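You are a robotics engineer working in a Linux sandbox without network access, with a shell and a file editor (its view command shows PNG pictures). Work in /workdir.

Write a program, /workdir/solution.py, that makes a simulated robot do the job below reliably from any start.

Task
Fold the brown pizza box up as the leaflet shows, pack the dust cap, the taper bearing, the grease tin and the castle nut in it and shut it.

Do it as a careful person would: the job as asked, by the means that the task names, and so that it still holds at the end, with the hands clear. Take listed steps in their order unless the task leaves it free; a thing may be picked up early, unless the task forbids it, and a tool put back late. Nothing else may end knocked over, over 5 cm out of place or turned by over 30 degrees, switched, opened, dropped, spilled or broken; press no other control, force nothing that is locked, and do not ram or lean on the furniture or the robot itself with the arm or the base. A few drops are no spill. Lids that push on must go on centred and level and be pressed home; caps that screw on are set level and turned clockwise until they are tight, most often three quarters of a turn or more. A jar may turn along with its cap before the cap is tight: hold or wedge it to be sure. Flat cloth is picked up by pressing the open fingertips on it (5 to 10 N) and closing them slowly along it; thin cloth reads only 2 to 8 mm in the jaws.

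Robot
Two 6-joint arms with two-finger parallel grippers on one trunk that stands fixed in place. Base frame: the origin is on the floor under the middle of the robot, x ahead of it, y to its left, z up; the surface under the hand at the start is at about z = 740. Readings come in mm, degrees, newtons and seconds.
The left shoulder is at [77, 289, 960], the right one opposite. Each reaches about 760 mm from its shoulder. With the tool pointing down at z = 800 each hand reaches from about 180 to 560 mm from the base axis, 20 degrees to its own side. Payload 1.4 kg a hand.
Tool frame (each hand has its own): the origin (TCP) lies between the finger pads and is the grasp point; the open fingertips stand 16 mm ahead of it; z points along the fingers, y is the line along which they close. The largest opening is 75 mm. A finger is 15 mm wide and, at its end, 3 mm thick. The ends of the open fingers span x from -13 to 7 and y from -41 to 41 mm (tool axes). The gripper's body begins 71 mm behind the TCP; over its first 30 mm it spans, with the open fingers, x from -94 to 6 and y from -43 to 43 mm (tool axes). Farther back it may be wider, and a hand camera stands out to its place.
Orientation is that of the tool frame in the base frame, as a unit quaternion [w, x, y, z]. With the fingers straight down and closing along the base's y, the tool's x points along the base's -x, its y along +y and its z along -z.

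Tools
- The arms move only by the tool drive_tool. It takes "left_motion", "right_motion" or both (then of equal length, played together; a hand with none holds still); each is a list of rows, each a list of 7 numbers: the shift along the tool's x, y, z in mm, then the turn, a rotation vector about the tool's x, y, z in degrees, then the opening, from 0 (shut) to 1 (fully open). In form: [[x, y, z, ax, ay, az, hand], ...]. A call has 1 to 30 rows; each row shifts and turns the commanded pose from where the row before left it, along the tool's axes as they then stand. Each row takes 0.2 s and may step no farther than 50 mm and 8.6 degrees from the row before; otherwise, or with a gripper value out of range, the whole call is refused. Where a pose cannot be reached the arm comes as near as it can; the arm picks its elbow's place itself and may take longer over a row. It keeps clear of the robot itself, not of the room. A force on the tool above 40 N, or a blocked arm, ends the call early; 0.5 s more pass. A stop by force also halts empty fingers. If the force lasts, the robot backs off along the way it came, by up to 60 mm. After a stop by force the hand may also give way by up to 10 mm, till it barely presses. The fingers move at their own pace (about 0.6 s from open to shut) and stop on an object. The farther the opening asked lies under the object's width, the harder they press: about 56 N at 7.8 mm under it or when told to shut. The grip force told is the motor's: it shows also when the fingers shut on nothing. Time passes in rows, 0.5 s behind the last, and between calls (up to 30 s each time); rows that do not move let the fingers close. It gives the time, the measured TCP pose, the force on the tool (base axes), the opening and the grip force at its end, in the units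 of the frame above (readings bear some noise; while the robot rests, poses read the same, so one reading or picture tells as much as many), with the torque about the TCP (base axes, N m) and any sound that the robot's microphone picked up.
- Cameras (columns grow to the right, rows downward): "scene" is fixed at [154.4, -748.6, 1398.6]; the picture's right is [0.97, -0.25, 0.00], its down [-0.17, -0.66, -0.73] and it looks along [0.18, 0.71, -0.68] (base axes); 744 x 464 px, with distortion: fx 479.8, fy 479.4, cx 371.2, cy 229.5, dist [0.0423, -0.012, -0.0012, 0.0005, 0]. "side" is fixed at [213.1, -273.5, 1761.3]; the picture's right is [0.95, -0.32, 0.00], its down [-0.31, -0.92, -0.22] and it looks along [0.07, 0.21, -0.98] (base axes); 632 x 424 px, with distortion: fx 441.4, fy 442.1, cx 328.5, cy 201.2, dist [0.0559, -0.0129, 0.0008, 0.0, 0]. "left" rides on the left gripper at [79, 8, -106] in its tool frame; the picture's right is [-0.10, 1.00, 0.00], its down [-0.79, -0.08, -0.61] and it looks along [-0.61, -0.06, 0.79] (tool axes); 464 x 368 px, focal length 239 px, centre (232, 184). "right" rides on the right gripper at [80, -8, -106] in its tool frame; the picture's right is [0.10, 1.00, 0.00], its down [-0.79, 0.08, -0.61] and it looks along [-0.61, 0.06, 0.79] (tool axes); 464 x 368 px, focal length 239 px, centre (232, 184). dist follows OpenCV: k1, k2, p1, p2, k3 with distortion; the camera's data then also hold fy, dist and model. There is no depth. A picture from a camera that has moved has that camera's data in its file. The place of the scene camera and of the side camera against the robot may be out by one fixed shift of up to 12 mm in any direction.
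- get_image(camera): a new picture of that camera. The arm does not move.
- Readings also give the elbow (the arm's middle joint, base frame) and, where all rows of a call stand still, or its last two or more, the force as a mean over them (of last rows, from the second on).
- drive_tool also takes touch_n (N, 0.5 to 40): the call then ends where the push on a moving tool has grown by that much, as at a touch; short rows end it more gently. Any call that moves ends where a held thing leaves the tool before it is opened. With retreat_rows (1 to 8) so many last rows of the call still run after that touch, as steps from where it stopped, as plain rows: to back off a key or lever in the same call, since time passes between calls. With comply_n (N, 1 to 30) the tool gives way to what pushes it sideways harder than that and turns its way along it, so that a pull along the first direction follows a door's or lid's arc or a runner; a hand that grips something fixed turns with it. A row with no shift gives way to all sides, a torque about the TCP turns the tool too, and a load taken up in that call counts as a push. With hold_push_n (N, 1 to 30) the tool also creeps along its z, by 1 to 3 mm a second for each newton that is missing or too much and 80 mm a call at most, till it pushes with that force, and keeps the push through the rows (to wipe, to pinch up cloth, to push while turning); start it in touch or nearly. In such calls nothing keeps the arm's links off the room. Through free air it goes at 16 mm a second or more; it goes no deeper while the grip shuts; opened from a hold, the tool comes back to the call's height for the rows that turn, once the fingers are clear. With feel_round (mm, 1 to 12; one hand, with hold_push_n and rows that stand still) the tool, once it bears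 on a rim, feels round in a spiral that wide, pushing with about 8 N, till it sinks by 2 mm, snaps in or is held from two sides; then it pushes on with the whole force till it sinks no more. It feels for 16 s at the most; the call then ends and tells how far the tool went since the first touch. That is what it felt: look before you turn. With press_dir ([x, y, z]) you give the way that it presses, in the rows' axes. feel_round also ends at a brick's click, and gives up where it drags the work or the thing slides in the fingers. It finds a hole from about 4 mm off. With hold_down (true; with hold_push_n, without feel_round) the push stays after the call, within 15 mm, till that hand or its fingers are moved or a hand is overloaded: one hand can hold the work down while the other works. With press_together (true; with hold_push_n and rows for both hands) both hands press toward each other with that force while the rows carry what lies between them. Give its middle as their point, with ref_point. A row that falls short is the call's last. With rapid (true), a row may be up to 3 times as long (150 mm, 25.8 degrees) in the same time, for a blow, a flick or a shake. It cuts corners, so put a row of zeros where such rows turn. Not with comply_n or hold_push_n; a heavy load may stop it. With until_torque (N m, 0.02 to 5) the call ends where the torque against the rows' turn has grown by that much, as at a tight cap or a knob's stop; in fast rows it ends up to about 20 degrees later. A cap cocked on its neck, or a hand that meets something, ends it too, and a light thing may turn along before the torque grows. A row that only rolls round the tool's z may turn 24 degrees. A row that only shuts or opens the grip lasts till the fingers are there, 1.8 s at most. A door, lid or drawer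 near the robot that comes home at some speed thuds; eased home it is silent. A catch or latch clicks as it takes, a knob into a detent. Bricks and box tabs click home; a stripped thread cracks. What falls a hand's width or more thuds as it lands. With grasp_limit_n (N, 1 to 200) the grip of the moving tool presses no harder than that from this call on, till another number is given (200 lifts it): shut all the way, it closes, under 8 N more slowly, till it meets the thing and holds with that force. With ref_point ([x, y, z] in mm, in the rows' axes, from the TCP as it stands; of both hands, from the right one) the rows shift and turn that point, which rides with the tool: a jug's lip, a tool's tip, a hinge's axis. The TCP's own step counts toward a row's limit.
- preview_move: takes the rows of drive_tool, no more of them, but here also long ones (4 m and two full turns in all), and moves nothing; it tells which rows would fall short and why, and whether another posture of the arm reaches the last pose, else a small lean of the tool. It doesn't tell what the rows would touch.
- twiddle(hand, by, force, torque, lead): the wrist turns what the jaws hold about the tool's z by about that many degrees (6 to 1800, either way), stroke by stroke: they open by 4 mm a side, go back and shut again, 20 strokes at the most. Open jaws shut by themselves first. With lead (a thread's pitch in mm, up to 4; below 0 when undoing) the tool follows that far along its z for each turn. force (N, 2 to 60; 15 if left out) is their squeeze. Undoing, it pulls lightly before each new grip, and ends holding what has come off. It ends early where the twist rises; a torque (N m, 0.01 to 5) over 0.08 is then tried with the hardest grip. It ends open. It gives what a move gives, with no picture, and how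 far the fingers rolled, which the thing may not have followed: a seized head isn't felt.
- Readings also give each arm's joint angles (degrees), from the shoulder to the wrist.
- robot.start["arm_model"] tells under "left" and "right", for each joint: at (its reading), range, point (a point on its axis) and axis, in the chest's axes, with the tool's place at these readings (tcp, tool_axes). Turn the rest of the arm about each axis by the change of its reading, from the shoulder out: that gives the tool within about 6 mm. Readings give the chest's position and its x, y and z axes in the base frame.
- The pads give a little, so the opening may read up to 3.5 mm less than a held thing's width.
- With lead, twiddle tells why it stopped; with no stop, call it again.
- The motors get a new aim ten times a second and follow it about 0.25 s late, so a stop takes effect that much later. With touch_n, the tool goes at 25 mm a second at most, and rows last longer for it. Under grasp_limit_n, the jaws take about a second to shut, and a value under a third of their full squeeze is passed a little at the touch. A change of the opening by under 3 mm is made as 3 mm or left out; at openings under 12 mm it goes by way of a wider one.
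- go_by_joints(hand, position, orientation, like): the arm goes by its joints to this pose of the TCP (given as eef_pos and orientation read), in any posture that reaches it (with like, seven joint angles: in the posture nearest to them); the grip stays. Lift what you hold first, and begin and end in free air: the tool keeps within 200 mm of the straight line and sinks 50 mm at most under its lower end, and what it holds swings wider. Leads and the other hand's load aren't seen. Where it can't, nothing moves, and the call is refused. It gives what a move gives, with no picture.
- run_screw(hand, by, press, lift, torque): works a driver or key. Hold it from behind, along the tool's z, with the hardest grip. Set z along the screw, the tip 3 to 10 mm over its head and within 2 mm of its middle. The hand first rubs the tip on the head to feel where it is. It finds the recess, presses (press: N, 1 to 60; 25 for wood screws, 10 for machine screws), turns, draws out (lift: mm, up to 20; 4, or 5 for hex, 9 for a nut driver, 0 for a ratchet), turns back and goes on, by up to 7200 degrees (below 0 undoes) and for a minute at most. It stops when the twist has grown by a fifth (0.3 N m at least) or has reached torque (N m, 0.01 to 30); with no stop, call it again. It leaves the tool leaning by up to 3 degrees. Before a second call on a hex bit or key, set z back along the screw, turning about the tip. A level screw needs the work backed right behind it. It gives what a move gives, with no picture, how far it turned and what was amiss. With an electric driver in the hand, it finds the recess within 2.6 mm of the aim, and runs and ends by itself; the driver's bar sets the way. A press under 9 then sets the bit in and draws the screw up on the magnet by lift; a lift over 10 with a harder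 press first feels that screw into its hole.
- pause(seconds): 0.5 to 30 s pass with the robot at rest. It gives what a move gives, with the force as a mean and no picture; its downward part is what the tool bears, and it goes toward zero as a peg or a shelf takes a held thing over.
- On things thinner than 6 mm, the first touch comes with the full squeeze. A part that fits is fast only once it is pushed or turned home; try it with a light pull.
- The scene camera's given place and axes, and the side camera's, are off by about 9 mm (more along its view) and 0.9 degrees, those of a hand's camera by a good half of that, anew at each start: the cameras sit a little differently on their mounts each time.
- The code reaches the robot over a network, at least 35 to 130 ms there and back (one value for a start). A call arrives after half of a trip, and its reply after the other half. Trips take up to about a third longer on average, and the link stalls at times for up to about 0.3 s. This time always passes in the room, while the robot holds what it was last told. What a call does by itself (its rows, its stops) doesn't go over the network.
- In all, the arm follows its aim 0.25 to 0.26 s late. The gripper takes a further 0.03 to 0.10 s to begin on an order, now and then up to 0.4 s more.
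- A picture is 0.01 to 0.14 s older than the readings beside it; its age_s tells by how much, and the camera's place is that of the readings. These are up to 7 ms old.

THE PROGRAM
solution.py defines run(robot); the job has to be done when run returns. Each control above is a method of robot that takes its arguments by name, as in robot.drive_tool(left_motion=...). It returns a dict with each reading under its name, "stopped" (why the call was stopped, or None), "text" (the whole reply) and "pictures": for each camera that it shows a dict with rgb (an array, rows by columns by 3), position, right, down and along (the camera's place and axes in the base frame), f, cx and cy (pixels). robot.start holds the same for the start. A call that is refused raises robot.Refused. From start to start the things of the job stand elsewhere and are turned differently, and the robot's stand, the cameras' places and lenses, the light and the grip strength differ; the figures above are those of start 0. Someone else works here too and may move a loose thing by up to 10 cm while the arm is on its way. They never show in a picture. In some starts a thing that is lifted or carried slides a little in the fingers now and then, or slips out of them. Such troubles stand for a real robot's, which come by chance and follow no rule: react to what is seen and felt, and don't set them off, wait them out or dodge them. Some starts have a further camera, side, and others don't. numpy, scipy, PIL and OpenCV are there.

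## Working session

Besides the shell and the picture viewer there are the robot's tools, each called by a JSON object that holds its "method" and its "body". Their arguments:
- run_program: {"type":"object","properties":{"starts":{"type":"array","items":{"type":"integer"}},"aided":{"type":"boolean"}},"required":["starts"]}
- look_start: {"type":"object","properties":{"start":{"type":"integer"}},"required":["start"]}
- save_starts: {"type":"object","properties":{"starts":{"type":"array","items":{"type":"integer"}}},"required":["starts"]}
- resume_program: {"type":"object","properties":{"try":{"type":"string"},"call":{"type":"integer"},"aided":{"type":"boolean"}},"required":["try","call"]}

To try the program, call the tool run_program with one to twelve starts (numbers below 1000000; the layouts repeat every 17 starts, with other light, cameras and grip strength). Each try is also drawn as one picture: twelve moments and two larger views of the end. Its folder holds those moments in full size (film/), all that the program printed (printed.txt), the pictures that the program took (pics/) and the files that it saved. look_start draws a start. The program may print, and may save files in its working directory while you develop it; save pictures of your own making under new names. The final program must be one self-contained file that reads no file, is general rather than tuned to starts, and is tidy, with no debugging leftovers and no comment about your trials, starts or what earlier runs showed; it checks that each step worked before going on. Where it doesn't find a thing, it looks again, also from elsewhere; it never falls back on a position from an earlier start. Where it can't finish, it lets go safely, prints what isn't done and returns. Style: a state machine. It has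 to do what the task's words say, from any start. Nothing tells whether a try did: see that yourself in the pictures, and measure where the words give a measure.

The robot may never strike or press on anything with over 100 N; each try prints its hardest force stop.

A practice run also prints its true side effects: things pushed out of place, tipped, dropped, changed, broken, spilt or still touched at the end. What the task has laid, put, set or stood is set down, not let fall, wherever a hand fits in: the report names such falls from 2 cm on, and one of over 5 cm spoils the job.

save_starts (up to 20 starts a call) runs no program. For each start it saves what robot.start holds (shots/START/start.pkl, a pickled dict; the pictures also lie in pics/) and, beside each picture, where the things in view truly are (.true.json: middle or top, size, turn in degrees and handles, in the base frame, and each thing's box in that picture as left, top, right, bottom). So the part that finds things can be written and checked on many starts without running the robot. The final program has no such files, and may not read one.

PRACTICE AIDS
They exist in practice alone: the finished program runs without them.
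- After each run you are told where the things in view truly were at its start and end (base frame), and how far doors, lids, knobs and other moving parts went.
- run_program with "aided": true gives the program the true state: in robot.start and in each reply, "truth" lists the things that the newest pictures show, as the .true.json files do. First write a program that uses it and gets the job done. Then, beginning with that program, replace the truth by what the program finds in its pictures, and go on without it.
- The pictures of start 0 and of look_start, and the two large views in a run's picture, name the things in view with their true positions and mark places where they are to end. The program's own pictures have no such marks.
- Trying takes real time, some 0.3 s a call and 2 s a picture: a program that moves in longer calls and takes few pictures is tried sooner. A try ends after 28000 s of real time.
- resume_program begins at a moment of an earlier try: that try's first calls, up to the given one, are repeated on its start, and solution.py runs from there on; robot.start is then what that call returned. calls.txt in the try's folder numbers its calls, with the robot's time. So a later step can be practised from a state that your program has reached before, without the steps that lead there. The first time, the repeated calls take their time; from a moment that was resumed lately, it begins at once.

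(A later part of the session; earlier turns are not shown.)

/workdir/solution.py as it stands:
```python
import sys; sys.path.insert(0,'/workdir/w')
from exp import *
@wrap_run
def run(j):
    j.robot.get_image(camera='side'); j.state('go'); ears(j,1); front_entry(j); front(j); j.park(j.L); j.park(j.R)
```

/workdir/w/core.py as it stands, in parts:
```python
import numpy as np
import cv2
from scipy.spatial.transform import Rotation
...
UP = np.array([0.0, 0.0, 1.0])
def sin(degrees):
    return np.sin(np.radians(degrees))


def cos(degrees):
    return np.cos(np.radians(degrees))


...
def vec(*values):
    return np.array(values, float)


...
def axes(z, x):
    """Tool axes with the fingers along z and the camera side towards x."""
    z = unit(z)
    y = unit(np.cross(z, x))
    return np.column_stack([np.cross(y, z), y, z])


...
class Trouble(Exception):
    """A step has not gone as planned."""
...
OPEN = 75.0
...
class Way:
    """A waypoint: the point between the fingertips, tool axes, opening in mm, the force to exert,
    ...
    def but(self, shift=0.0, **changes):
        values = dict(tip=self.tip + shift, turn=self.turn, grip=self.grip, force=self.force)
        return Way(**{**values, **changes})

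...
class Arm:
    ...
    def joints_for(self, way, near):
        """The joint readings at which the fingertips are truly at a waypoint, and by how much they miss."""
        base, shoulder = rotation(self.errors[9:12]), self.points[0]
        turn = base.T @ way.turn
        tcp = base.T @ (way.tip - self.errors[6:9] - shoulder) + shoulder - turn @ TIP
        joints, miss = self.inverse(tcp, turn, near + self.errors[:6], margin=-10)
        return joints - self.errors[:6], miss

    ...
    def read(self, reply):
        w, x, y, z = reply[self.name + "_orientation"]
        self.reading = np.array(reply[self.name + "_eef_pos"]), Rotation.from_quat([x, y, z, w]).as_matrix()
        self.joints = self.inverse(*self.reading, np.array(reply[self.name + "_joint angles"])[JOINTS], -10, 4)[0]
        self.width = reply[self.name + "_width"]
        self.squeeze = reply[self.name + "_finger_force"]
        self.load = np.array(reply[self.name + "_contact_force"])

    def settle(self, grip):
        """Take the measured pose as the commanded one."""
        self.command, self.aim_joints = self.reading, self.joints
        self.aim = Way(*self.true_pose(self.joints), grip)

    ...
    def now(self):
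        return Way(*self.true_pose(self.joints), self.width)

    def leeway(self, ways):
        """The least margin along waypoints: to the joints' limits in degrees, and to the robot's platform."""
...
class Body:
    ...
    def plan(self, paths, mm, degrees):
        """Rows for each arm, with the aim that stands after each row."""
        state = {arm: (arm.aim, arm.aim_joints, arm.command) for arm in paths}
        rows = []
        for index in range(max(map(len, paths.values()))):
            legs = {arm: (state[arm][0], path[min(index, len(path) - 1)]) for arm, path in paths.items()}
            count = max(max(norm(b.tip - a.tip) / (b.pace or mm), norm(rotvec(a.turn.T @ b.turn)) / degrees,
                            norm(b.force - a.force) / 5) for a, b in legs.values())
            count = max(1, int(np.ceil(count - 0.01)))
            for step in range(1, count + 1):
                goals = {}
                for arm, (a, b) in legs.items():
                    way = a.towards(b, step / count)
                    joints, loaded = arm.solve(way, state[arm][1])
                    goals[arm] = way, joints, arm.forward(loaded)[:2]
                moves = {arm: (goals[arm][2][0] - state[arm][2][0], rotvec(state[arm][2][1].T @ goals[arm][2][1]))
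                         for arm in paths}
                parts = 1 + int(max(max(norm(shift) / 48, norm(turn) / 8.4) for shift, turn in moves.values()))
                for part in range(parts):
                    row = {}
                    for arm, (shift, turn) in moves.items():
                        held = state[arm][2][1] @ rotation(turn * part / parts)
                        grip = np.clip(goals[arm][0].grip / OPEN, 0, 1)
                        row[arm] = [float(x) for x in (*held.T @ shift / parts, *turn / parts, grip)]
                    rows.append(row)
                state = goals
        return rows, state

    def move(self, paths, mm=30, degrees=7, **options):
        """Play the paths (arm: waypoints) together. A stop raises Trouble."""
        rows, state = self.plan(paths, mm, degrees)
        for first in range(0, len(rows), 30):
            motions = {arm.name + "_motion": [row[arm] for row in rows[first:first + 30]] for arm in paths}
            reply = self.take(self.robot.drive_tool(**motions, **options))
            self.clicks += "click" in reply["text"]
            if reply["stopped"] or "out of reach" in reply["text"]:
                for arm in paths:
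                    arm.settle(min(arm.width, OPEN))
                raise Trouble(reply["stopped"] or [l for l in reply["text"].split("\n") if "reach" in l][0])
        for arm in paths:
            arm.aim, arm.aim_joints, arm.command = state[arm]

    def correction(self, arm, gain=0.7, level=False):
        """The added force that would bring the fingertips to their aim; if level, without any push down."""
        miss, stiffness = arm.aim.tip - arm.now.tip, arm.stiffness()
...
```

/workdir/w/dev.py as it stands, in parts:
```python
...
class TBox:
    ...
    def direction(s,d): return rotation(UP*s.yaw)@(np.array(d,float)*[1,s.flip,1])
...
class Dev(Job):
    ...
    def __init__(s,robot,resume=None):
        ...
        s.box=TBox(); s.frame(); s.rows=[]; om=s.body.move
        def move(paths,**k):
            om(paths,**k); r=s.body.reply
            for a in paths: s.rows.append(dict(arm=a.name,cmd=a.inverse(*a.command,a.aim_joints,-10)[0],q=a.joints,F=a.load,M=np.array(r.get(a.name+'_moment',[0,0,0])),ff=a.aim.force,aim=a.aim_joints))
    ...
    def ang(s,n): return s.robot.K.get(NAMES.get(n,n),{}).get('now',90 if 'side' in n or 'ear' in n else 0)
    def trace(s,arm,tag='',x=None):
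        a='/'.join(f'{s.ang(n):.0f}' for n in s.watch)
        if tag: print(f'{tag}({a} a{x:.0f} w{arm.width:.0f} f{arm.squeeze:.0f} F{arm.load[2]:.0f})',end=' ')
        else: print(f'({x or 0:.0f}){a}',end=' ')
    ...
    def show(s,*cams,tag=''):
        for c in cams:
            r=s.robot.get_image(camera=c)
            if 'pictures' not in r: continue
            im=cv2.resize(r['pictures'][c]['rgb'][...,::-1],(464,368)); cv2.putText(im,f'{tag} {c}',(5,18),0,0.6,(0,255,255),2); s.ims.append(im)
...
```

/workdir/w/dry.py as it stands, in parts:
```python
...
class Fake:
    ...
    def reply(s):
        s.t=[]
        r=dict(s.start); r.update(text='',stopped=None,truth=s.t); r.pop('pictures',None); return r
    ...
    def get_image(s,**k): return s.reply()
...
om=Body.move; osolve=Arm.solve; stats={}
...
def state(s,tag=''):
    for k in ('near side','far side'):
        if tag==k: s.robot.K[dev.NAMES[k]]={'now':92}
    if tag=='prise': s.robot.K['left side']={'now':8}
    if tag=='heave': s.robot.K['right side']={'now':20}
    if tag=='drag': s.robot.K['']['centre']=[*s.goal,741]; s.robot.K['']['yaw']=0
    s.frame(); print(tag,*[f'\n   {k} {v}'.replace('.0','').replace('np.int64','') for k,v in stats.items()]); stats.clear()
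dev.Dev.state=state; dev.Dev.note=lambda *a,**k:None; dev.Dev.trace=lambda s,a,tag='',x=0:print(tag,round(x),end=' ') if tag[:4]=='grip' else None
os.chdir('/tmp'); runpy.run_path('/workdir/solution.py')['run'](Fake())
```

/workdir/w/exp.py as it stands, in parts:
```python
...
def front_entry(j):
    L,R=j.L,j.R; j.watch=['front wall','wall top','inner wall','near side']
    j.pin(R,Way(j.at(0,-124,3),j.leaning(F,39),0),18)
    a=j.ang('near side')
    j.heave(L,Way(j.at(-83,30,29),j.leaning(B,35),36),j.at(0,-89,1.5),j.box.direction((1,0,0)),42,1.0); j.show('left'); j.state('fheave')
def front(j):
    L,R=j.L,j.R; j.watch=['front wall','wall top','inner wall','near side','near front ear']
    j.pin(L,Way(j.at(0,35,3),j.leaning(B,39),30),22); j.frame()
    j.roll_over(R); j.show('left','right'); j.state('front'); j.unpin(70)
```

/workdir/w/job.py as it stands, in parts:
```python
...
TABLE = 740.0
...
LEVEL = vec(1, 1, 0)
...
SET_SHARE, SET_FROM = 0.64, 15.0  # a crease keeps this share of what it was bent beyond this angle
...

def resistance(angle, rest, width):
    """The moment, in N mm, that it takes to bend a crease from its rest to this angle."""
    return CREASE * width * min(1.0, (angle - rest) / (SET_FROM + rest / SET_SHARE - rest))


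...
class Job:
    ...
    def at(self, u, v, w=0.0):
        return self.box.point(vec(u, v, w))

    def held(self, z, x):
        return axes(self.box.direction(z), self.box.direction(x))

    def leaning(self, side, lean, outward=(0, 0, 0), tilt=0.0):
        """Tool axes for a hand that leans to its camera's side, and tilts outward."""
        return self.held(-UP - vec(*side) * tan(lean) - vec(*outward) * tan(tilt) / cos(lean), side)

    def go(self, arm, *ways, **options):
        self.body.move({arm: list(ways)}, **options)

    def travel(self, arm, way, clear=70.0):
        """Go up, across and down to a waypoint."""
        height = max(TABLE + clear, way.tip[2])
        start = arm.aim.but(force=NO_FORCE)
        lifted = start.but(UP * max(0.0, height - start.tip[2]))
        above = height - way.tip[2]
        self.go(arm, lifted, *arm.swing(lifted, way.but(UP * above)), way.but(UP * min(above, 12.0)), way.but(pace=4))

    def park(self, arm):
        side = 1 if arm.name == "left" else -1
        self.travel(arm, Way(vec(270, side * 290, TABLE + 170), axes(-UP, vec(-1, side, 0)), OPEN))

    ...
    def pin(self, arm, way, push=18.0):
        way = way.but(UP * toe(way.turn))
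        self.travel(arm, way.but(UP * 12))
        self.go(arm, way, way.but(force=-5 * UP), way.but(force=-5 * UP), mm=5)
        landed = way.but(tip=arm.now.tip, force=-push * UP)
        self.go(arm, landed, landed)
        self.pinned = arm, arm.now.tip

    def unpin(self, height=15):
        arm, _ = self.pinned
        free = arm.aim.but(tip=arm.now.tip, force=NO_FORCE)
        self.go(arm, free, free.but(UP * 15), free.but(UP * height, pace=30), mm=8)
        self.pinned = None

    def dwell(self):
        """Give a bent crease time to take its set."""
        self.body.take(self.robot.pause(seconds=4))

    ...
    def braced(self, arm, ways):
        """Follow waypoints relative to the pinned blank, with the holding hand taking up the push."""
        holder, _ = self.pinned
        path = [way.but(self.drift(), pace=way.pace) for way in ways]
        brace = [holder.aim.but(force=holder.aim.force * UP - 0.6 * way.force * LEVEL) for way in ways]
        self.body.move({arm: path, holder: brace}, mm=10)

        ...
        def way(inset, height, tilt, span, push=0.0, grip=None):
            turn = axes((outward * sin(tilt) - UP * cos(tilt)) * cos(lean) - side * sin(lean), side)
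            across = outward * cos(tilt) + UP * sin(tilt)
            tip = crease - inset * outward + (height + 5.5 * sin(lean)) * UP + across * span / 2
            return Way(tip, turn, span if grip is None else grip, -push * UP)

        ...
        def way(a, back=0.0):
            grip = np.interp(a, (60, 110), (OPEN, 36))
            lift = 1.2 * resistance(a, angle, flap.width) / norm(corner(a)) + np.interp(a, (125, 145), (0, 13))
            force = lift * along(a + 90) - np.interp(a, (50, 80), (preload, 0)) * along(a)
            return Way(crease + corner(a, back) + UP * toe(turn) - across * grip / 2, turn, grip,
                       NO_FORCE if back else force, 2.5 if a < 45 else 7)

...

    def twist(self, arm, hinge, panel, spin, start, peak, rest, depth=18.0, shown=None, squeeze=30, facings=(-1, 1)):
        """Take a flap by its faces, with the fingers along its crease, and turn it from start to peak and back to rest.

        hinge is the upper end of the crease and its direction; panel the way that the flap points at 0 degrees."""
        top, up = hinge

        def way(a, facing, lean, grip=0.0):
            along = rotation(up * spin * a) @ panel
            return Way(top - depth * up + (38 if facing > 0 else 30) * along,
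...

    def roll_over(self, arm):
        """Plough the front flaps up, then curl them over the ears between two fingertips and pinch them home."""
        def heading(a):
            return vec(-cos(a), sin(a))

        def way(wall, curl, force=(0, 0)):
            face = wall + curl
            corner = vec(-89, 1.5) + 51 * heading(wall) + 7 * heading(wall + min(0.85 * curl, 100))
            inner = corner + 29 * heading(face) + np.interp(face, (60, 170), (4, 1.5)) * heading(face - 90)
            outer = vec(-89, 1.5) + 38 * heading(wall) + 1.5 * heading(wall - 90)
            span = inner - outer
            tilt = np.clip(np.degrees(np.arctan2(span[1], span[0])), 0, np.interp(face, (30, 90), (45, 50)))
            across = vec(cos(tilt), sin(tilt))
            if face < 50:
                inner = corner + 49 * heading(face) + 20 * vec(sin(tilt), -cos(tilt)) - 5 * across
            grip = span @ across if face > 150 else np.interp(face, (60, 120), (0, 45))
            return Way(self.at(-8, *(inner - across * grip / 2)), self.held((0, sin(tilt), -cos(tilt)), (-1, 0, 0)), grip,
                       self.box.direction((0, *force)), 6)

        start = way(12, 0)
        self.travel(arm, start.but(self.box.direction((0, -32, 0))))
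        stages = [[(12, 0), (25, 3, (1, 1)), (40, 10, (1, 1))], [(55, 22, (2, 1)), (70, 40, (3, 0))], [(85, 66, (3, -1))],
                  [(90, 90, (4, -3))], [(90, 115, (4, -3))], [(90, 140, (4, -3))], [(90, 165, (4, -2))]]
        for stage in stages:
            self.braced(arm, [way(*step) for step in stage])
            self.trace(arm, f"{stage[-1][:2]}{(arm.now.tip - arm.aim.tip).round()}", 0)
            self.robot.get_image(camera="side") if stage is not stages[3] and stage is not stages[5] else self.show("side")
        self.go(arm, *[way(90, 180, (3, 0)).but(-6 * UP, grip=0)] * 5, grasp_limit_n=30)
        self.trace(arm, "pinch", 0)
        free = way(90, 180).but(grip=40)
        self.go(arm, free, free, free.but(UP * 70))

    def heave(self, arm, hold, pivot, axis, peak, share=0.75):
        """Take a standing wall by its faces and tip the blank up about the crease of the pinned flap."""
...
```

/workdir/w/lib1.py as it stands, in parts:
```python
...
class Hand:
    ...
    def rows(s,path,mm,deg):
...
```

```bash
cd /workdir
tail -9 runs/049*/calls.txt | tr '\n' ';'; python3 - <<'E'
s=open('/workdir/w/job.py').read()
s=s.replace("def roll_over(self, arm):","def roll_over(self, arm, wall, curl):")
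s=s.replace("inner = corner + 29 * heading(face)","inner = corner + np.interp(face, (190, 235), (29, 36)) * heading(face)")
a=s.index("        start = way(12, 0)"); b=s.index("        free = way(90, 180)")
s=s[:a]+'''        start = way(wall - 3, curl)
        self.travel(arm, start.but(self.box.direction((0, *heading(wall + curl - 90) * 14 if wall + curl > 50 else (-32, 0)))))
        stages = [[(12, 0), (25, 3, (1, 1)), (40, 10, (1, 1))], [(55, 22, (2, 1)), (70, 40, (3, 0))], [(85, 66, (3, -1))],
                  [(90, 90, (3, -2))], [(90, 115, (3, -2))], [(90, 135, (2, -2))], [(90, 150, (2, -1))]]
        for stage in stages:
            if stage[-1][0] > wall:
                self.braced(arm, [way(step[0], max(curl, step[1]), *step[2:]) for step in stage if step[0] > wall - 6])
                self.robot.get_image(camera="side")
                self.trace(arm, f"{stage[-1][:2]}{(arm.now.tip - arm.aim.tip).round()}", 0)
        level = (arm.now.tip[2] - way(90, 180).tip[2]) * UP
        eased = arm.aim.but(tip=arm.aim.tip * LEVEL + arm.now.tip * UP, force=2 * UP)
        self.go(arm, eased, eased)
        self.trace(arm, "eased", 0)
        self.go(arm, *[way(90, a, (1, 2)).but(level, grip=0) for a in (160, 170, 180, 180, 180, 180, 180)], grasp_limit_n=50)
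        self.show("left")
        self.trace(arm, "pinch", 0)
'''+s[b:]
open('/workdir/w/job.py','w').write(s)
s=open('/workdir/w/exp.py').read()
s=s.replace("j.roll_over(R);","j.roll_over(R,j.ang('front wall'),j.ang('wall top')+j.ang('inner wall'));").replace("'near side','near front ear']","'near side']")
open('/workdir/w/exp.py','w').write(s)
open('/workdir/solution.py','w').write('''import sys; sys.path.insert(0,'/workdir/w')
from exp import *
@wrap_run
def run(j):
    j.robot.get_image(camera='side'); j.state('go'); front(j); j.park(j.L); j.park(j.R)
''')
E
python3 w/dry.py runs/049_start7/last.pkl 2>&1 | cut -c1-170 | grep -v "^   "; sed -n '144,149p' runs/049*/calls.txt | tr '\n' ';'
```

```text
170 351.6 s get_image;171 354.0 s drive_tool;172 358.3 s drive_tool;173 361.9 s drive_tool;174 362.0 s get_image;175 362.1 s get_image;176 362.2 s get_image;177 362.3 s get_image;178 362.5 s get_image;Traceback (most recent call last):
  File "/workdir/w/dry.py", line 16, in <module>
  File "/workdir/w/dev.py", line 2, in <module>
  File "/workdir/w/job.py", line 277
SyntaxError: invalid syntax
144 320.8 s drive_tool;145 322.4 s drive_tool;146 322.6 s get_image;147 322.7 s get_image;148 325.3 s drive_tool;149 326.9 s drive_tool;
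```

{"method": "resume_program", "body": {"try": "049_start7", "call": 147, "aided": true}}

```text
start 7: the program crashed; ended at 323 s after 0 calls; force stops 0; side effects: none; picture: runs/050_start7/film.png
truly, at the start (base frame, mm): brown pizza box middle [433.0, -53.0, 741.0], turned 0.0 degrees; dust cap middle [291.0, -372.0, 749.0], turned -15.0 degrees; brown pizza box inside top [433.0, -51.0, 743.0], turned 0.0 degrees; taper bearing middle [398.0, -391.0, 749.0], turned -2.0 degrees; grease tin middle [548.0, 400.0, 749.0], turned -127.0 degrees; castle nut middle [306.0, 323.0, 749.0], turned 110.0 degrees; brown pizza box left front ear middle [323.0, -167.0, 741.0], turned to -0.0 degrees (shut 90.0, open 0.0); brown pizza box wall top middle [433.0, -196.0, 741.0], turned to -0.0 degrees (shut 90.0, open 0.0); brown pizza box front wall middle [433.0, -168.0, 741.0], turned to -0.0 degrees (shut 90.0, open 0.0); brown pizza box inner wall middle [432.0, -225.0, 741.0], turned to -0.0 degrees (shut 90.0, open 0.0); brown pizza box left side middle [323.0, -52.0, 741.0], turned to 0.0 degrees (shut 90.0, open 0.0); brown pizza box left back ear middle [324.0, 62.0, 741.0], turned to 0.0 degrees (shut 90.0, open 0.0); brown pizza box right front ear middle [542.0, -168.0, 741.0], turned to -0.0 degrees (shut 90.0, open 0.0); brown pizza box left lid wing middle [335.0, 175.0, 741.0], turned to 0.0 degrees (shut 90.0, open 0.0); brown pizza box back wall middle [434.0, 62.0, 741.0], turned to -0.0 degrees (shut 90.0, open 0.0); brown pizza box right side middle [543.0, -53.0, 741.0], turned to 0.0 degrees (shut 90.0, open 0.0)
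truly, at the end (base frame, mm): brown pizza box middle [376.0, -55.0, 742.0], turned -2.0 degrees; dust cap middle [291.0, -372.0, 749.0], turned -15.0 degrees; brown pizza box inside top [376.0, -54.0, 743.0], turned -2.0 degrees; taper bearing middle [398.0, -391.0, 749.0], turned -2.0 degrees; grease tin middle [548.0, 400.0, 749.0], turned -127.0 degrees; castle nut middle [306.0, 323.0, 749.0], turned 110.0 degrees; brown pizza box wall top middle [371.0, -197.0, 756.0], turned to 1.3 degrees (shut 90.0, open 0.0); brown pizza box inner wall middle [370.0, -224.0, 765.0], turned to -0.0 degrees (shut 90.0, open 0.0); brown pizza box front wall middle [372.0, -169.0, 748.0], turned to 15.7 degrees (shut 90.0, open 0.0); brown pizza box left side middle [292.0, -52.0, 767.0], turned to 90.3 degrees (shut 90.0, open 0.0); brown pizza box left back ear middle [324.0, 33.0, 767.0], turned to 88.0 degrees (shut 90.0, open 0.0); brown pizza box left front ear middle [318.0, -141.0, 767.0], turned to 86.0 degrees (shut 90.0, open 0.0); brown pizza box right front ear middle [428.0, -146.0, 767.0], turned to 85.0 degrees (shut 90.0, open 0.0); brown pizza box back wall middle [380.0, 59.0, 742.0], turned to -0.0 degrees (shut 90.0, open 0.0); brown pizza box right back ear middle [435.0, 29.0, 767.0], turned to 88.8 degrees (shut 90.0, open 0.0); brown pizza box right side middle [460.0, -58.0, 767.0], turned to 89.2 degrees (shut 90.0, open 0.0)
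truly, parts that move: brown pizza box left front ear turns from 90 (shut) to 0 (open) degrees: -0 at the start, -0 to 86.8 on the way, 86 at the end; brown pizza box wall top turns from 90 (shut) to 0 (open) degrees: -0 at the start, -0 to 1.7 on the way, 1.3 at the end; brown pizza box front wall turns from 90 (shut) to 0 (open) degrees: -0 at the start, -0.2 to 38.3 on the way, 15.7 at the end; brown pizza box inner wall turns from 90 (shut) to 0 (open) degrees: -0 at the start, -0 to -0 on the way, -0 at the end; brown pizza box left side turns from 90 (shut) to 0 (open) degrees: 0 at the start, 0 to 90.7 on the way, 90.3 at the end; brown pizza box left back ear turns from 90 (shut) to 0 (open) degrees: 0 at the start, -40.5 to 151.6 on the way, 88 at the end; brown pizza box right front ear turns from 90 (shut) to 0 (open) degrees: -0 at the start, -0 to 85.7 on the way, 85 at the end; brown pizza box left lid wing turns from 90 (shut) to 0 (open) degrees: 0 at the start, 0 to 0.1 on the way, 0.1 at the end
Traceback (most recent call last):
  File "solution.py", line 2, in <module>
    from exp import *
  File "/workdir/w/exp.py", line 1, in <module>
    from dev import *
  File "/workdir/w/dev.py", line 2, in <module>
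    from job import *
  File "/workdir/w/job.py", line 277
    self.travel(arm, start.but(self.box.direction((0, *heading(wall + curl - 90) * 14 if wall + curl > 50 else (-32, 0)))))
                                                                                      ^^
SyntaxError: invalid syntax
```

```bash
cd /workdir
python3 - <<'E'
s=open('/workdir/w/job.py').read()
s=s.replace("self.box.direction((0, *heading(wall + curl - 90) * 14 if wall + curl > 50 else (-32, 0)))","self.box.direction((0, *(heading(wall + curl - 90) * 14 if wall + curl > 50 else (-32, 0))))")
a=s.index('    def twist'); b=s.index('    def roll_over')
new='''    def twist(self, arm, frame, holds, start, peak, squeeze=30):
        """Take a flap by its faces, turn it from start to peak, and leave it at its rest.

        frame(angle, held) gives a point on the crease, the crease's direction and the flap's. Each of the holds to
        choose from is: a distance along the crease, one along the flap, the fingers' lean, and the camera's side."""
        def way(a, hold, held=True, grip=0.0):
            (point, crease, along), (shift, radius, lean, facing) = frame(a, held), hold
            turn = axes(-crease * cos(lean) - along * sin(lean), facing * (along * cos(lean) - crease * sin(lean)))
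            return Way(point + shift * crease + radius * along, turn, grip)

        def back(way):
            return way.but(-36 * way.turn[:, 2])

        def merit(choice):
            hold, lead = choice
            ways = [way(a, hold) for a in np.linspace(start + lead, peak, 6)]
            return min(arm.leeway([back(ways[0])] + ways), 12) - holds.index(hold) / 3 - lead / 10

        hold, lead = choice = max(((hold, lead) for hold in holds for lead in (0, 12, 24)), key=merit)
        if merit(choice) < 0:
            if peak - start < 110:
                raise Trouble(f"the {arm.name} hand cannot turn that flap")
            half = start + 80
            self.twist(arm, frame, holds, start, half, squeeze)
            return self.twist(arm, frame, holds, settled(half), peak, squeeze)
        first = way(start + lead, hold, False, 44).but(tip=way(start, hold, False).tip)
        self.travel(arm, back(first))
        self.go(arm, first, mm=12)
        self.go(arm, first.but(grip=12), *[way(start + lead, hold)] * 4, grasp_limit_n=squeeze)
        self.trace(arm, f"grip{choice}", merit(choice))
        self.go(arm, *[way(a, hold) for a in np.linspace(start + lead, peak, 19)[1:]])
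        self.dwell()
        self.trace(arm, "peak", 0)
        rest = settled(peak) + 2
        free = way(rest, hold, grip=20)
        self.go(arm, *[way(a, hold) for a in np.linspace(peak, rest, 9)[1:]], free, free, back(free))

    def turn_ear(self, arm, s, end, wall, angle, peak):
        def frame(a, held):
            tilt = 90 if held else wall
            up, inward = vec(s * cos(tilt), 0, sin(tilt)), vec(-s * sin(tilt), 0, cos(tilt))
            return (self.at(s * (83 if held else 85.5), 86 * end, 1.5), self.box.direction(up),
                    self.box.direction(vec(0, end, 0) * cos(a) + inward * sin(a)))

        holds = [(30, 34 + 4 * facing, lean, facing) for lean in (0, 12, -12, 24, -24) for facing in (1, -1)]
        self.twist(arm, frame, holds, angle, peak)

    def turn_wing(self, arm, s, wall, lid, angle, peak):
        def frame(a, held):
            up, inward = vec(0, cos(wall + lid), sin(wall + lid)), vec(0, -sin(wall + lid), cos(wall + lid))
            return (self.at(79.5 * s, 89 + 51 * cos(wall), 1.5 + 51 * sin(wall)), self.box.direction(up),
                    self.box.direction(vec(s, 0, 0) * cos(a) + inward * sin(a)))

        holds = [(132, 25, 0, -1), (132, 25, 12, -1), (128, 27, 24, -1), (128, 30, 24, 1), (122, 28, 36, 1), (122, 24, 36, -1)]
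        self.twist(arm, frame, holds, angle, peak, squeeze=45)

    def turn_flap(self, arm, wall, lid, angle, peak):
        def frame(a, held):
            lean = np.interp(a, (angle + 30, peak), (wall, min(wall, 172 - peak - lid)))
            point = vec(89, 1.5) + 51 * vec(cos(lean), sin(lean)) + 168 * vec(cos(lean + lid), sin(lean + lid))
            face = lean + lid + a
            return self.at(0, *point), self.box.direction((-1, 0, 0)), self.box.direction((0, cos(face), sin(face)))

        holds = [(-30, 22, lean, -1) for lean in (60, 70, 50, 40)]
        self.twist(arm, frame, holds, angle, peak, squeeze=45)

    def raise_lid(self, arm, wall):
        """Plough under the far end of the lid and carry it up until the back wall stands."""
        def way(a, back=0.0):
            along, inward = vec(cos(a), sin(a)), vec(-sin(a), cos(a))
            edge = vec(89, 1.5) + 263 * along
            under = edge + 26 * vec(-sin(45), -cos(45)) - 6 * vec(-cos(45), sin(45))
            tip = under + np.interp(a, (45, 65), (0, 1)) * (edge - 24 * along - 4 * inward - under)
            return Way(self.at(0, *tip + vec(back, 0)), self.held((0, -1, -1), (-1, 0, 0)), 0, pace=16)

        self.travel(arm, way(wall - 3, 38))
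        self.go(arm, way(wall - 3), *[way(a) for a in np.arange(wall, 97, 8)], way(97))
        self.dwell()
        self.trace(arm)
        self.go(arm, *[way(a) for a in np.linspace(97, 50, 6)], way(50, 45))

'''
s=s[:a]+new+s[b:]
s=s.replace('''def resistance(''','''def settled(peak):
    """The angle to which a crease springs back."""
    return max(0.0, min(SET_SHARE * (peak - SET_FROM), 0.58 * peak))


def resistance(''')
open('/workdir/w/job.py','w').write(s)
open('/workdir/w/exp.py','a').write('''def back_entry(j):
    L,R=j.L,j.R; j.watch=['back wall','lid']
    j.pin(L,Way(j.at(0,124,3),j.leaning(B,39),0),18)
    j.heave(R,Way(j.at(-83,-30,29),j.leaning(F,40),36),j.at(0,89,1.5),j.box.direction((-1,0,0)),36,1.0); j.show('right'); j.state('bheave')
def lid(j):
    L,R=j.L,j.R; j.watch=['back wall','lid','flap']
    j.pin(R,Way(j.at(0,-25,3),j.leaning(F,25),50),18); j.frame()
    j.raise_lid(L,j.ang('back wall')); j.show('left','right'); j.state('raise')
    for s,n in ((1,'far wing'),(-1,'near wing')):
        j.watch=[n,'back wall','lid']; j.turn_wing(L,s,j.ang('back wall'),j.ang('lid'),j.ang(n),135); j.show('left'); j.state(n)
    j.watch=['flap','back wall','lid']; j.turn_flap(L,j.ang('back wall'),j.ang('lid'),j.ang('flap'),138); j.show('left'); j.state('flap')
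    j.unpin(70)
''')
s=open('/workdir/w/dry.py').read()
s=s.replace("    if tag=='prise':","    if tag=='bheave': s.robot.K['back wall']={'now':13}\n    if tag=='raise': s.robot.K['back wall']={'now':52}\n    if tag=='prise':")
open('/workdir/w/dry.py','w').write(s)
open('/workdir/solution.py','w').write('''import sys; sys.path.insert(0,'/workdir/w')
from exp import *
@wrap_run
def run(j):
    j.robot.get_image(camera='side'); j.state('go'); front(j)
    if j.ang('inner wall')>75 or 'Fake' in str(j.robot.r): back_entry(j); lid(j)
    j.park(j.R)
''')
E
python3 w/dry.py runs/049_start7/last.pkl 2>&1 | cut -c1-170
```

```text
go
front 
   left {'margin': [23, (4), [271, 290, 910]], 'elbow': 103, 'plat': [87, [271, 290, 910]], 'table': [31, [377, -20, 746]], 'hands': [30, [377, -20, 746]]} 
   right {'margin': [19, (4), [267, -290, 910]], 'elbow': 90, 'plat': [83, [364, -167, 794]], 'table': [62, [364, -163, 792]], 'hands': [30, [366, -126, 780]]}
bheave 
   left {'margin': [50, (5), [380, 69, 791]], 'elbow': 102, 'plat': [155, [377, -20, 746]], 'table': [31, [380, 69, 746]], 'hands': [44, [377, -20, 816]]} 
   right {'margin': [27, (4), [365, -140, 825]], 'elbow': 90, 'plat': [68, [292, -82, 769]], 'table': [51, [292, -82, 769]], 'hands': [34, [293, -43, 834]]}
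raise 
   right {'margin': [41, (3), [292, -82, 814]], 'elbow': 104, 'plat': [71, [292, -82, 814]], 'table': [64, [375, -80, 745]], 'hands': [73, [375, -80, 790]]} 
   left {'margin': [11, (4), [386, 234, 921]], 'elbow': 82, 'plat': [112, [388, 279, 765]], 'table': [42, [388, 279, 765]], 'hands': [69, [378, 9, 979]]}
grip((132, 25, 0, -1), 0) 4 
ERR Trouble('the left hand cannot turn that flap') [('run', 6), ('lid', 49), ('turn_wing', 270), ('twist', 240), ('twist', 237)]
end 
   left {'margin': [4, (4), [488, 165, 914]], 'elbow': 42, 'plat': [180, [386, 234, 921]], 'table': [173, [487, 142, 886]], 'hands': [153, [480, 129, 896]]}
```

```bash
cd /workdir; cat > w/scan.py <<'E'
import sys; sys.path.insert(0,'/workdir/w')
from dev import *
st,cal=pickle.load(open('/workdir/w/cal7.pkl','rb'))
A={n:Arm(st,n) for n in('left','right')}
def margins(arm,ways):
    j=arm.aim_joints*vec(1,1,1,1,1,0); out=[]
    for w in ways:
        j,miss=arm.joints_for(w,j); m=np.minimum(j-arm.limits[:,0],arm.limits[:,1]-j); out.append((m.min()-50*miss,m.argmin()+1))
    return min(out)
class J(Job):
    def __init__(s,x,y,yaw): s.box=TBox(); s.box.centre=vec(x,y,TABLE); s.box.yaw=yaw
    def twist(s,arm,frame,holds,start,peak,squeeze=0):
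        def way(a,hold):
            (point,crease,along),(shift,radius,lean,facing)=frame(a,True),hold
            return Way(point+shift*crease+radius*along,axes(-crease*cos(lean)-along*sin(lean),facing*(along*cos(lean)-crease*sin(lean))),0)
        res=[]
        for h in s.holds or holds:
            ways=[way(a,h) for a in np.linspace(start,peak,5)]; ways=[ways[0].but(-36*ways[0].turn[:,2])]+ways
            res.append((round(arm.leeway(ways)),h[2:],int(margins(arm,ways)[1])))
        return print(*max(res),end=' | ')
if __name__=='__main__':
  for x,y,yaw in((376,-55,0),(376,0,0),(340,0,0),(376,-55,15),(376,-55,-15),(420,-55,0)):
    j=J(x,y,yaw)
    for wall in(53,35):
        print('\n',x,y,yaw,wall,end=': '); j.holds=[(128,28,l,f) for l in(-20,0,15,30,45) for f in(-1,1)]
        for s,a,b in((1,0,135),(1,24,135),(-1,0,135),(-1,0,80),(-1,50,135)): j.turn_wing(A['left'],s,wall,0,a,b)
        j.holds=None; j.turn_flap(A['left'],wall,0,0,138)
E
python3 w/scan.py
```

```text
 376 -55 0 53: 1 (0, -1) 6 | 1 (0, -1) 6 | -6 (45, -1) 3 | 27 (0, 1) 6 | 27 (15, -1) 4 | 6 (50, -1) 5 | 
 376 -55 0 35: -1183 (0, -1) 6 | -1183 (0, -1) 6 | 0 (15, 1) 6 | 13 (0, 1) 5 | 16 (30, -1) 3 | 6 (50, -1) 5 | 
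 376 0 0 53: -10 (0, -1) 6 | -10 (0, -1) 6 | -269 (0, 1) 6 | 29 (15, 1) 3 | 16 (15, -1) 6 | 9 (40, -1) 5 | 
 376 0 0 35: -3893 (0, -1) 6 | -3893 (0, -1) 6 | 13 (0, 1) 6 | 13 (0, 1) 4 | 17 (0, 1) 6 | 9 (40, -1) 5 | 
 340 0 0 53: -9 (0, -1) 6 | -9 (0, -1) 6 | -103 (0, 1) 6 | 23 (15, 1) 3 | 22 (15, -1) 6 | 5 (50, -1) 5 | 
 340 0 0 35: -4184 (0, -1) 6 | -1920 (15, -1) 4 | 7 (15, 1) 6 | 12 (0, 1) 4 | 12 (15, 1) 6 | 5 (50, -1) 5 | 
 376 -55 15 53: 22 (0, -1) 6 | 22 (0, -1) 6 | 10 (15, -1) 3 | 10 (15, -1) 3 | 28 (15, -1) 3 | -1106 (40, -1) 4 | 
 376 -55 15 35: 16 (15, -1) 4 | 20 (15, -1) 4 | -4 (45, -1) 3 | 0 (-20, 1) 3 | 13 (45, -1) 4 | -1106 (40, -1) 4 | 
 376 -55 -15 53: -1695 (0, -1) 4 | -3753 (15, -1) 4 | -4 (0, 1) 6 | 33 (15, 1) 4 | -1 (15, -1) 6 | 14 (40, -1) 4 | 
 376 -55 -15 35: -4853 (0, -1) 6 | -4412 (15, 1) 4 | 15 (15, 1) 4 | 21 (15, 1) 4 | 15 (15, 1) 4 | 14 (40, -1) 4 | 
 420 -55 0 53: -13 (0, -1) 4 | -3 (0, -1) 4 | -1281 (30, -1) 6 | 29 (0, 1) 6 | 22 (15, -1) 4 | 7 (40, -1) 5 | 
 420 -55 0 35: -1179 (0, -1) 6 | -1179 (0, -1) 6 | -1 (30, 1) 6 | 20 (0, 1) 5 | 13 (30, -1) 4 | 7 (40, -1) 5 | 
```

```bash
cd /workdir; python3 - <<'E'
s=open('/workdir/w/job.py').read()
s=s.replace("holds = [(132, 25, 0, -1), (132, 25, 12, -1), (128, 27, 24, -1), (128, 30, 24, 1), (122, 28, 36, 1), (122, 24, 36, -1)]","holds = [(132, 25, 0, -1), (130, 25, 15, -1), (130, 32, 16, 1), (126, 25, 30, -1), (126, 28, 30, 1)]")
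s=s.replace("half = start + 80","half = start + 85")
open('/workdir/w/job.py','w').write(s)
E
sed -i 's/j.ang(n),135)/j.ang(n),128)/' w/exp.py; python3 w/dry.py runs/049_start7/last.pkl 2>&1 | cut -c1-170 | tail -12
```

```text
   right {'margin': [41, (3), [292, -82, 814]], 'elbow': 104, 'plat': [71, [292, -82, 814]], 'table': [64, [375, -80, 745]], 'hands': [73, [375, -80, 790]]} 
   left {'margin': [11, (4), [386, 234, 921]], 'elbow': 82, 'plat': [112, [388, 279, 765]], 'table': [42, [388, 279, 765]], 'hands': [69, [378, 9, 979]]}
grip((132, 25, 0, -1), 0) 4 far wing 
   left {'margin': [4, (4), [488, 165, 914]], 'elbow': 42, 'plat': [180, [386, 234, 921]], 'table': [173, [487, 142, 886]], 'hands': [153, [475, 127, 899]]}
grip((126, 25, 30, -1), 24) 5 near wing 
   left {'margin': [9, (4), [318, 130, 893]], 'elbow': 64, 'plat': [36, [278, 146, 881]], 'table': [158, [278, 146, 881]], 'hands': [128, [302, 126, 896]]}
grip((-30, 22, 40, -1), 0) 8 flap 
   left {'margin': [9, (5), [415, 193, 867]], 'elbow': 111, 'plat': [66, [415, 193, 867]], 'table': [83, [415, 193, 867]], 'hands': [48, [415, 193, 867]]}

ERR Trouble('the right hand cannot reach [ 267. -290.  980.] [ -7.  -8. 108.  88.  65. -94.]') [('run', 6), ('lid', 51), ('unpin', 76), ('go', 50), ('move', 28), ('move',
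end 
   right {'margin': [6, (4), [267, -290, 953]], 'elbow': 109, 'plat': [73, [276, -272, 896]], 'table': [69, [372, -86, 750]], 'hands': [141, [372, -86, 750]]}
```

{"method": "resume_program", "body": {"try": "049_start7", "call": 147, "aided": true}}

```text
start 7: the program ran to its end; ended at 350 s after 26 calls; force stops 0; side effects: kit box is still touched; kit box front is still touched; kit box inner is still touched; picture: runs/051_start7/film.png
truly, at the start (base frame, mm): brown pizza box middle [433.0, -53.0, 741.0], turned 0.0 degrees; dust cap middle [291.0, -372.0, 749.0], turned -15.0 degrees; brown pizza box inside top [433.0, -51.0, 743.0], turned 0.0 degrees; taper bearing middle [398.0, -391.0, 749.0], turned -2.0 degrees; grease tin middle [548.0, 400.0, 749.0], turned -127.0 degrees; castle nut middle [306.0, 323.0, 749.0], turned 110.0 degrees; brown pizza box left front ear middle [323.0, -167.0, 741.0], turned to -0.0 degrees (shut 90.0, open 0.0); brown pizza box wall top middle [433.0, -196.0, 741.0], turned to -0.0 degrees (shut 90.0, open 0.0); brown pizza box front wall middle [433.0, -168.0, 741.0], turned to -0.0 degrees (shut 90.0, open 0.0); brown pizza box inner wall middle [432.0, -225.0, 741.0], turned to -0.0 degrees (shut 90.0, open 0.0); brown pizza box left side middle [323.0, -52.0, 741.0], turned to 0.0 degrees (shut 90.0, open 0.0); brown pizza box left back ear middle [324.0, 62.0, 741.0], turned to 0.0 degrees (shut 90.0, open 0.0); brown pizza box right front ear middle [542.0, -168.0, 741.0], turned to -0.0 degrees (shut 90.0, open 0.0); brown pizza box left lid wing middle [335.0, 175.0, 741.0], turned to 0.0 degrees (shut 90.0, open 0.0); brown pizza box back wall middle [434.0, 62.0, 741.0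], turned to -0.0 degrees (shut 90.0, open 0.0); brown pizza box right side middle [543.0, -53.0, 741.0], turned to 0.0 degrees (shut 90.0, open 0.0)
truly, at the end (base frame, mm): brown pizza box middle [376.0, -55.0, 741.0], turned -2.0 degrees; dust cap middle [291.0, -372.0, 749.0], turned -15.0 degrees; brown pizza box inside top [376.0, -54.0, 743.0], turned -2.0 degrees; taper bearing middle [398.0, -391.0, 749.0], turned -2.0 degrees; grease tin middle [548.0, 400.0, 749.0], turned -127.0 degrees; castle nut middle [306.0, 323.0, 749.0], turned 110.0 degrees; brown pizza box wall top middle [373.0, -141.0, 792.0], turned to 97.6 degrees (shut 90.0, open 0.0); brown pizza box inner wall middle [374.0, -122.0, 772.0], turned to 44.5 degrees (shut 90.0, open 0.0); brown pizza box front wall middle [373.0, -144.0, 767.0], turned to 90.4 degrees (shut 90.0, open 0.0); brown pizza box left front ear middle [318.0, -139.0, 767.0], turned to 90.0 degrees (shut 90.0, open 0.0); brown pizza box right back ear middle [435.0, 29.0, 767.0], turned to 88.8 degrees (shut 90.0, open 0.0); brown pizza box left back ear middle [324.0, 33.0, 767.0], turned to 88.0 degrees (shut 90.0, open 0.0); brown pizza box back wall middle [381.0, 59.0, 741.0], turned to 0.0 degrees (shut 90.0, open 0.0); brown pizza box right side middle [460.0, -59.0, 767.0], turned to 90.0 degrees (shut 90.0, open 0.0); brown pizza box left side middle [292.0, -52.0, 767.0], turned to 90.0 degrees (shut 90.0, open 0.0); brown pizza box lid middle [385.0, 169.0, 741.0], turned to -0.0 degrees (shut 90.0, open 0.0)
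truly, parts that move: brown pizza box left front ear turns from 90 (shut) to 0 (open) degrees: -0 at the start, -0 to 90.1 on the way, 90 at the end; brown pizza box wall top turns from 90 (shut) to 0 (open) degrees: -0 at the start, -0 to 98.2 on the way, 97.6 at the end; brown pizza box front wall turns from 90 (shut) to 0 (open) degrees: -0 at the start, -0 to 90.5 on the way, 90.4 at the end; brown pizza box inner wall turns from 90 (shut) to 0 (open) degrees: -0 at the start, -0 to 44.5 on the way, 44.5 at the end; brown pizza box left side turns from 90 (shut) to 0 (open) degrees: 0 at the start, 0 to 90.3 on the way, 90 at the end; brown pizza box left back ear turns from 90 (shut) to 0 (open) degrees: 0 at the start, 0 to 88 on the way, 88 at the end; brown pizza box right front ear turns from 90 (shut) to 0 (open) degrees: -0 at the start, -0 to 90.1 on the way, 90 at the end; brown pizza box left lid wing turns from 90 (shut) to 0 (open) degrees: 0 at the start, 0 to 0 on the way, 0 at the end

# 2 go [376.0, -55.0, 742.0] -2.0 0 {'fwl': 16, 'lse': 90, 'lber': 88, 'lfer': 86, 'rfer': 85, 'rber': 89, 'rse': 89}
(40, 10)[-2. -1.  0.](39/6/5/90 a0 w0 f26 F-3) (70, 40)[-3.  2.  3.](82/7/6/90 a0 w37 f0 F-1) (85, 66)[-2.  1.  5.](90/33/12/90 a0 w43 f0 F4) (90, 90)[-2.  4.  4.](90/70/10/90 a0 w40 f0 F2) (90, 115)[-2.  4.  4.](90/94/11/90 a0 w37 f0 F4) (90, 135)[-3.  4.  6.](90/98/26/90 a0 w34 f1 F8) (90, 150)[-4.  3.  6.](90/98/44/90 a0 w28 f2 F8) 
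ERR Trouble('stopped in row 1 (right hand): the held thing left the tool; the commanded pose is now the measured one') [('run', 5), ('front', 39), ('roll_over', 327), ('go', 50), ('move', 28), ('move', 260)]

# 26 end [376.0, -55.0, 741.0] -2.0 0 {'wtp': 98, 'iwl': 44, 'fwl': 90, 'lse': 90, 'lber': 88, 'lfer': 90, 'rfer': 90, 'rber': 89, 'rse': 90}
```

```bash
cd /workdir; python3 - <<'E'
s=open('/workdir/w/core.py').read()
s=s.replace('''        """Rows for each arm, with the aim that stands after each row."""''','''        """Rows for each arm with the waypoint that each leads to, and the aim that stands after the last."""''')
s=s.replace("                    row = {}\n","                    row = {\"waypoint\": index}\n")
s=s.replace('''    def move(self, paths, mm=30, degrees=7, **options):
        """Play the paths (arm: waypoints) together. A stop raises Trouble."""''','''    def move(self, paths, mm=30, degrees=7, carrying=False, **options):
        """Play the paths (arm: waypoints) together. A stop raises Trouble."""''')
s=s.replace('''                    arm.settle(min(arm.width, OPEN))
                raise Trouble''','''                    arm.settle(min(arm.width, OPEN))
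                slip = re.search(r"row (\\d+).*left the tool", reply["stopped"] or "")
                if slip and not carrying:
                    index = rows[first + int(slip.group(1)) - 1]["waypoint"]
                    rest = {arm: path[min(index, len(path) - 1):] for arm, path in paths.items()}
                    return self.move(rest, mm, degrees, **options)
                raise Trouble''')
s=s.replace("import numpy as np\n","import re\n\nimport numpy as np\n",1)
open('/workdir/w/core.py','w').write(s)
s=open('/workdir/w/dev.py').read()
s=s.replace("def move(paths,**k):\n            om(paths,**k)","def move(paths,*a,**k):\n            om(paths,*a,**k)")
open('/workdir/w/dev.py','w').write(s)
s=open('/workdir/w/job.py').read()
a=s.index("        eased = arm.aim.but"); b=s.index("        self.go(arm, *[way(90, a, (1, 2))")
s=s[:a]+s[b:]
s=s.replace("[(90, 150, (2, -1))]]","[(90, 155, (2, -1))]]").replace("(190, 235), (29, 36)","(190, 235), (29, 39)").replace("way(90, a, (1, 2)).but(level, grip=0) for a in (160, 170, 180, 180, 180, 180, 180)","way(90, a, (1, 2)).but(tip=way(90, a).tip * LEVEL + level, grip=0) for a in (160, 170, 180, 180, 180, 180, 180)")
s=s.replace("level = (arm.now.tip[2] - way(90, 180).tip[2]) * UP","level = arm.now.tip * UP")
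open('/workdir/w/job.py','w').write(s)
E
python3 w/dry.py runs/049_start7/last.pkl 2>&1 | cut -c1-170 | grep -v "^   "
```

```text
go
front 
bheave 
raise 
grip((132, 25, 0, -1), 0) 4 far wing 
grip((126, 25, 30, -1), 24) 5 near wing 
grip((-30, 22, 40, -1), 0) 8 flap 

ERR Trouble('the right hand cannot reach [ 267. -290.  980.] [ -7.  -8. 108.  88.  65. -94.]') [('run', 6), ('lid', 51), ('unpin', 76), ('go', 50), ('move', 28), ('move',
end 
```

{"method": "resume_program", "body": {"try": "049_start7", "call": 147, "aided": true}}

```text
start 7: the program ran to its end; ended at 506 s after 90 calls; force stops 0; side effects: none; picture: runs/052_start7/film.png
truly, at the start (base frame, mm): brown pizza box middle [433.0, -53.0, 741.0], turned 0.0 degrees; dust cap middle [291.0, -372.0, 749.0], turned -15.0 degrees; brown pizza box inside top [433.0, -51.0, 743.0], turned 0.0 degrees; taper bearing middle [398.0, -391.0, 749.0], turned -2.0 degrees; grease tin middle [548.0, 400.0, 749.0], turned -127.0 degrees; castle nut middle [306.0, 323.0, 749.0], turned 110.0 degrees; brown pizza box left front ear middle [323.0, -167.0, 741.0], turned to -0.0 degrees (shut 90.0, open 0.0); brown pizza box wall top middle [433.0, -196.0, 741.0], turned to -0.0 degrees (shut 90.0, open 0.0); brown pizza box front wall middle [433.0, -168.0, 741.0], turned to -0.0 degrees (shut 90.0, open 0.0); brown pizza box inner wall middle [432.0, -225.0, 741.0], turned to -0.0 degrees (shut 90.0, open 0.0); brown pizza box left side middle [323.0, -52.0, 741.0], turned to 0.0 degrees (shut 90.0, open 0.0); brown pizza box left back ear middle [324.0, 62.0, 741.0], turned to 0.0 degrees (shut 90.0, open 0.0); brown pizza box right front ear middle [542.0, -168.0, 741.0],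 turned to -0.0 degrees (shut 90.0, open 0.0); brown pizza box left lid wing middle [335.0, 175.0, 741.0], turned to 0.0 degrees (shut 90.0, open 0.0); brown pizza box back wall middle [434.0, 62.0, 741.0], turned to -0.0 degrees (shut 90.0, open 0.0); brown pizza box right side middle [543.0, -53.0, 741.0], turned to 0.0 degrees (shut 90.0, open 0.0)
truly, at the end (base frame, mm): brown pizza box middle [375.0, -54.0, 741.0], turned -6.0 degrees; dust cap middle [291.0, -372.0, 749.0], turned -15.0 degrees; brown pizza box inside top [375.0, -52.0, 743.0], turned -6.0 degrees; taper bearing middle [398.0, -391.0, 749.0], turned -2.0 degrees; grease tin middle [548.0, 400.0, 749.0], turned -127.0 degrees; castle nut middle [306.0, 323.0, 749.0], turned 110.0 degrees; brown pizza box lid flap middle [408.0, 246.0, 852.0], turned to -13.1 degrees (shut 90.0, open 0.0); brown pizza box lid middle [397.0, 152.0, 807.0], turned to -2.0 degrees (shut 90.0, open 0.0); brown pizza box left lid wing middle [308.0, 157.0, 824.0], turned to 60.5 degrees (shut 90.0, open 0.0); brown pizza box right lid wing middle [482.0, 137.0, 825.0], turned to 70.8 degrees (shut 90.0, open 0.0); brown pizza box wall top middle [362.0, -173.0, 785.0], turned to 54.7 degrees (shut 90.0, open 0.0); brown pizza box back wall middle [387.0, 57.0, 754.0], turned to 30.1 degrees (shut 90.0, open 0.0); brown pizza box inner wall middle [365.0, -147.0, 793.0], turned to 63.0 degrees (shut 90.0, open 0.0); brown pizza box left back ear middle [329.0, 38.0, 767.0], turned to 87.9 degrees (shut 90.0, open 0.0); brown pizza box right back ear middle [439.0, 26.0, 767.0], turned to 88.7 degrees (shut 90.0, open 0.0); brown pizza box front wall middle [364.0, -158.0, 762.0], turned to 51.7 degrees (shut 90.0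, open 0.0)
truly, parts that move: brown pizza box left front ear turns from 90 (shut) to 0 (open) degrees: -0 at the start, -0 to 90.1 on the way, 89.2 at the end; brown pizza box wall top turns from 90 (shut) to 0 (open) degrees: -0 at the start, -0 to 98.1 on the way, 54.7 at the end; brown pizza box front wall turns from 90 (shut) to 0 (open) degrees: -0 at the start, -0 to 90.5 on the way, 51.7 at the end; brown pizza box inner wall turns from 90 (shut) to 0 (open) degrees: -0 at the start, -0 to 109.6 on the way, 63 at the end; brown pizza box left side turns from 90 (shut) to 0 (open) degrees: 0 at the start, 0 to 90.3 on the way, 90.1 at the end; brown pizza box left back ear turns from 90 (shut) to 0 (open) degrees: 0 at the start, 0 to 89.5 on the way, 87.9 at the end; brown pizza box right front ear turns from 90 (shut) to 0 (open) degrees: -0 at the start, -0 to 90.1 on the way, 89.6 at the end; brown pizza box left lid wing turns from 90 (shut) to 0 (open) degrees: 0 at the start, 0 to 126 on the way, 60.5 at the end

# 2 go [376.0, -55.0, 742.0] -2.0 0 {'fwl': 16, 'lse': 90, 'lber': 88, 'lfer': 86, 'rfer': 85, 'rber': 89, 'rse': 89}
(40, 10)[-2. -1. -0.](39/6/5/90 a0 w0 f26 F-3) (70, 40)[-2.  2.  4.](82/7/6/90 a0 w37 f0 F2) (85, 66)[-3.  1.  5.](90/34/12/90 a0 w43 f0 F4) (90, 90)[-3.  3.  4.](90/70/12/90 a0 w40 f0 F3) (90, 115)[-3.  3.  4.](90/94/12/90 a0 w37 f0 F4) (90, 135)[-4.  3.  6.](90/98/27/90 a0 w34 f1 F8) (90, 155)[-4.  1.  2.](89/97/58/90 a0 w25 f3 F4) pinch(90/70/110/90 a0 w8 f43 F1) 
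# 27 front [376.0, -56.0, 741.0] -2.0 0 {'wtp': 70, 'iwl': 109, 'fwl': 90, 'lse': 90, 'lber': 88, 'lfer': 90, 'rfer': 90, 'rber': 89, 'rse': 90}
(0)33/2 
# 40 bheave [375.0, -55.0, 741.0] -2.0 0 {'wtp': 70, 'iwl': 107, 'fwl': 90, 'lse': 90, 'lber': 87, 'lfer': 90, 'rfer': 90, 'bwl': 7, 'rber': 88, 'rse': 90}
(0)88/10/2 
# 51 raise [375.0, -55.0, 741.0] -2.0 0 {'wtp': 70, 'iwl': 106, 'fwl': 90, 'lse': 90, 'lber': 88, 'lfer': 90, 'rfer': 90, 'bwl': 36, 'rber': 89, 'rse': 90}
grip((132, 25, 0, -1), 0)(0/36/2 a2 w2 f42 F0) peak(84/36/2 a0 w2 f43 F-0) grip((130, 32, 16, 1), 24)(68/36/-1 a7 w2 f48 F-1) peak(124/36/-1 a0 w2 f48 F-3) 
# 66 far wing [375.0, -51.0, 741.0] -2.0 0 {'wtp': 56, 'iwl': 76, 'fwl': 83, 'lse': 90, 'lber': 88, 'lfer': 89, 'rfer': 90, 'bwl': 36, 'rber': 89, 'rse': 90, 'rlwg': 71, 'lfp': -5}
grip((130, 32, 16, 1), 12)(12/33/-0 a6 w2 f47 F-1) peak(126/33/1 a0 w2 f48 F3) 
# 74 near wing [376.0, -53.0, 741.0] -6.0 0 {'wtp': 55, 'iwl': 76, 'fwl': 82, 'lse': 90, 'lber': 88, 'lfer': 89, 'rfer': 90, 'bwl': 35, 'rber': 89, 'rse': 90, 'llwg': 60, 'rlwg': 71, 'lfp': -13}
grip((-30, 22, 40, -1), 0)(-13/32/-2 a11 w0 f0 F-1) peak(-13/32/-2 a0 w0 f0 F2) 
# 83 flap [376.0, -52.0, 741.0] -6.0 0 {'wtp': 55, 'iwl': 76, 'fwl': 82, 'lse': 90, 'lber': 88, 'lfer': 89, 'rfer': 90, 'bwl': 32, 'rber': 89, 'rse': 90, 'ld': -2, 'llwg': 60, 'rlwg': 71, 'lfp': -13}

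# 90 end [375.0, -54.0, 741.0] -6.0 0 {'wtp': 55, 'iwl': 63, 'fwl': 52, 'lse': 90, 'lber': 88, 'lfer': 89, 'rfer': 90, 'bwl': 30, 'rber': 89, 'rse': 90, 'ld': -2, 'llwg': 60, 'rlwg': 71, 'lfp': -13}
```

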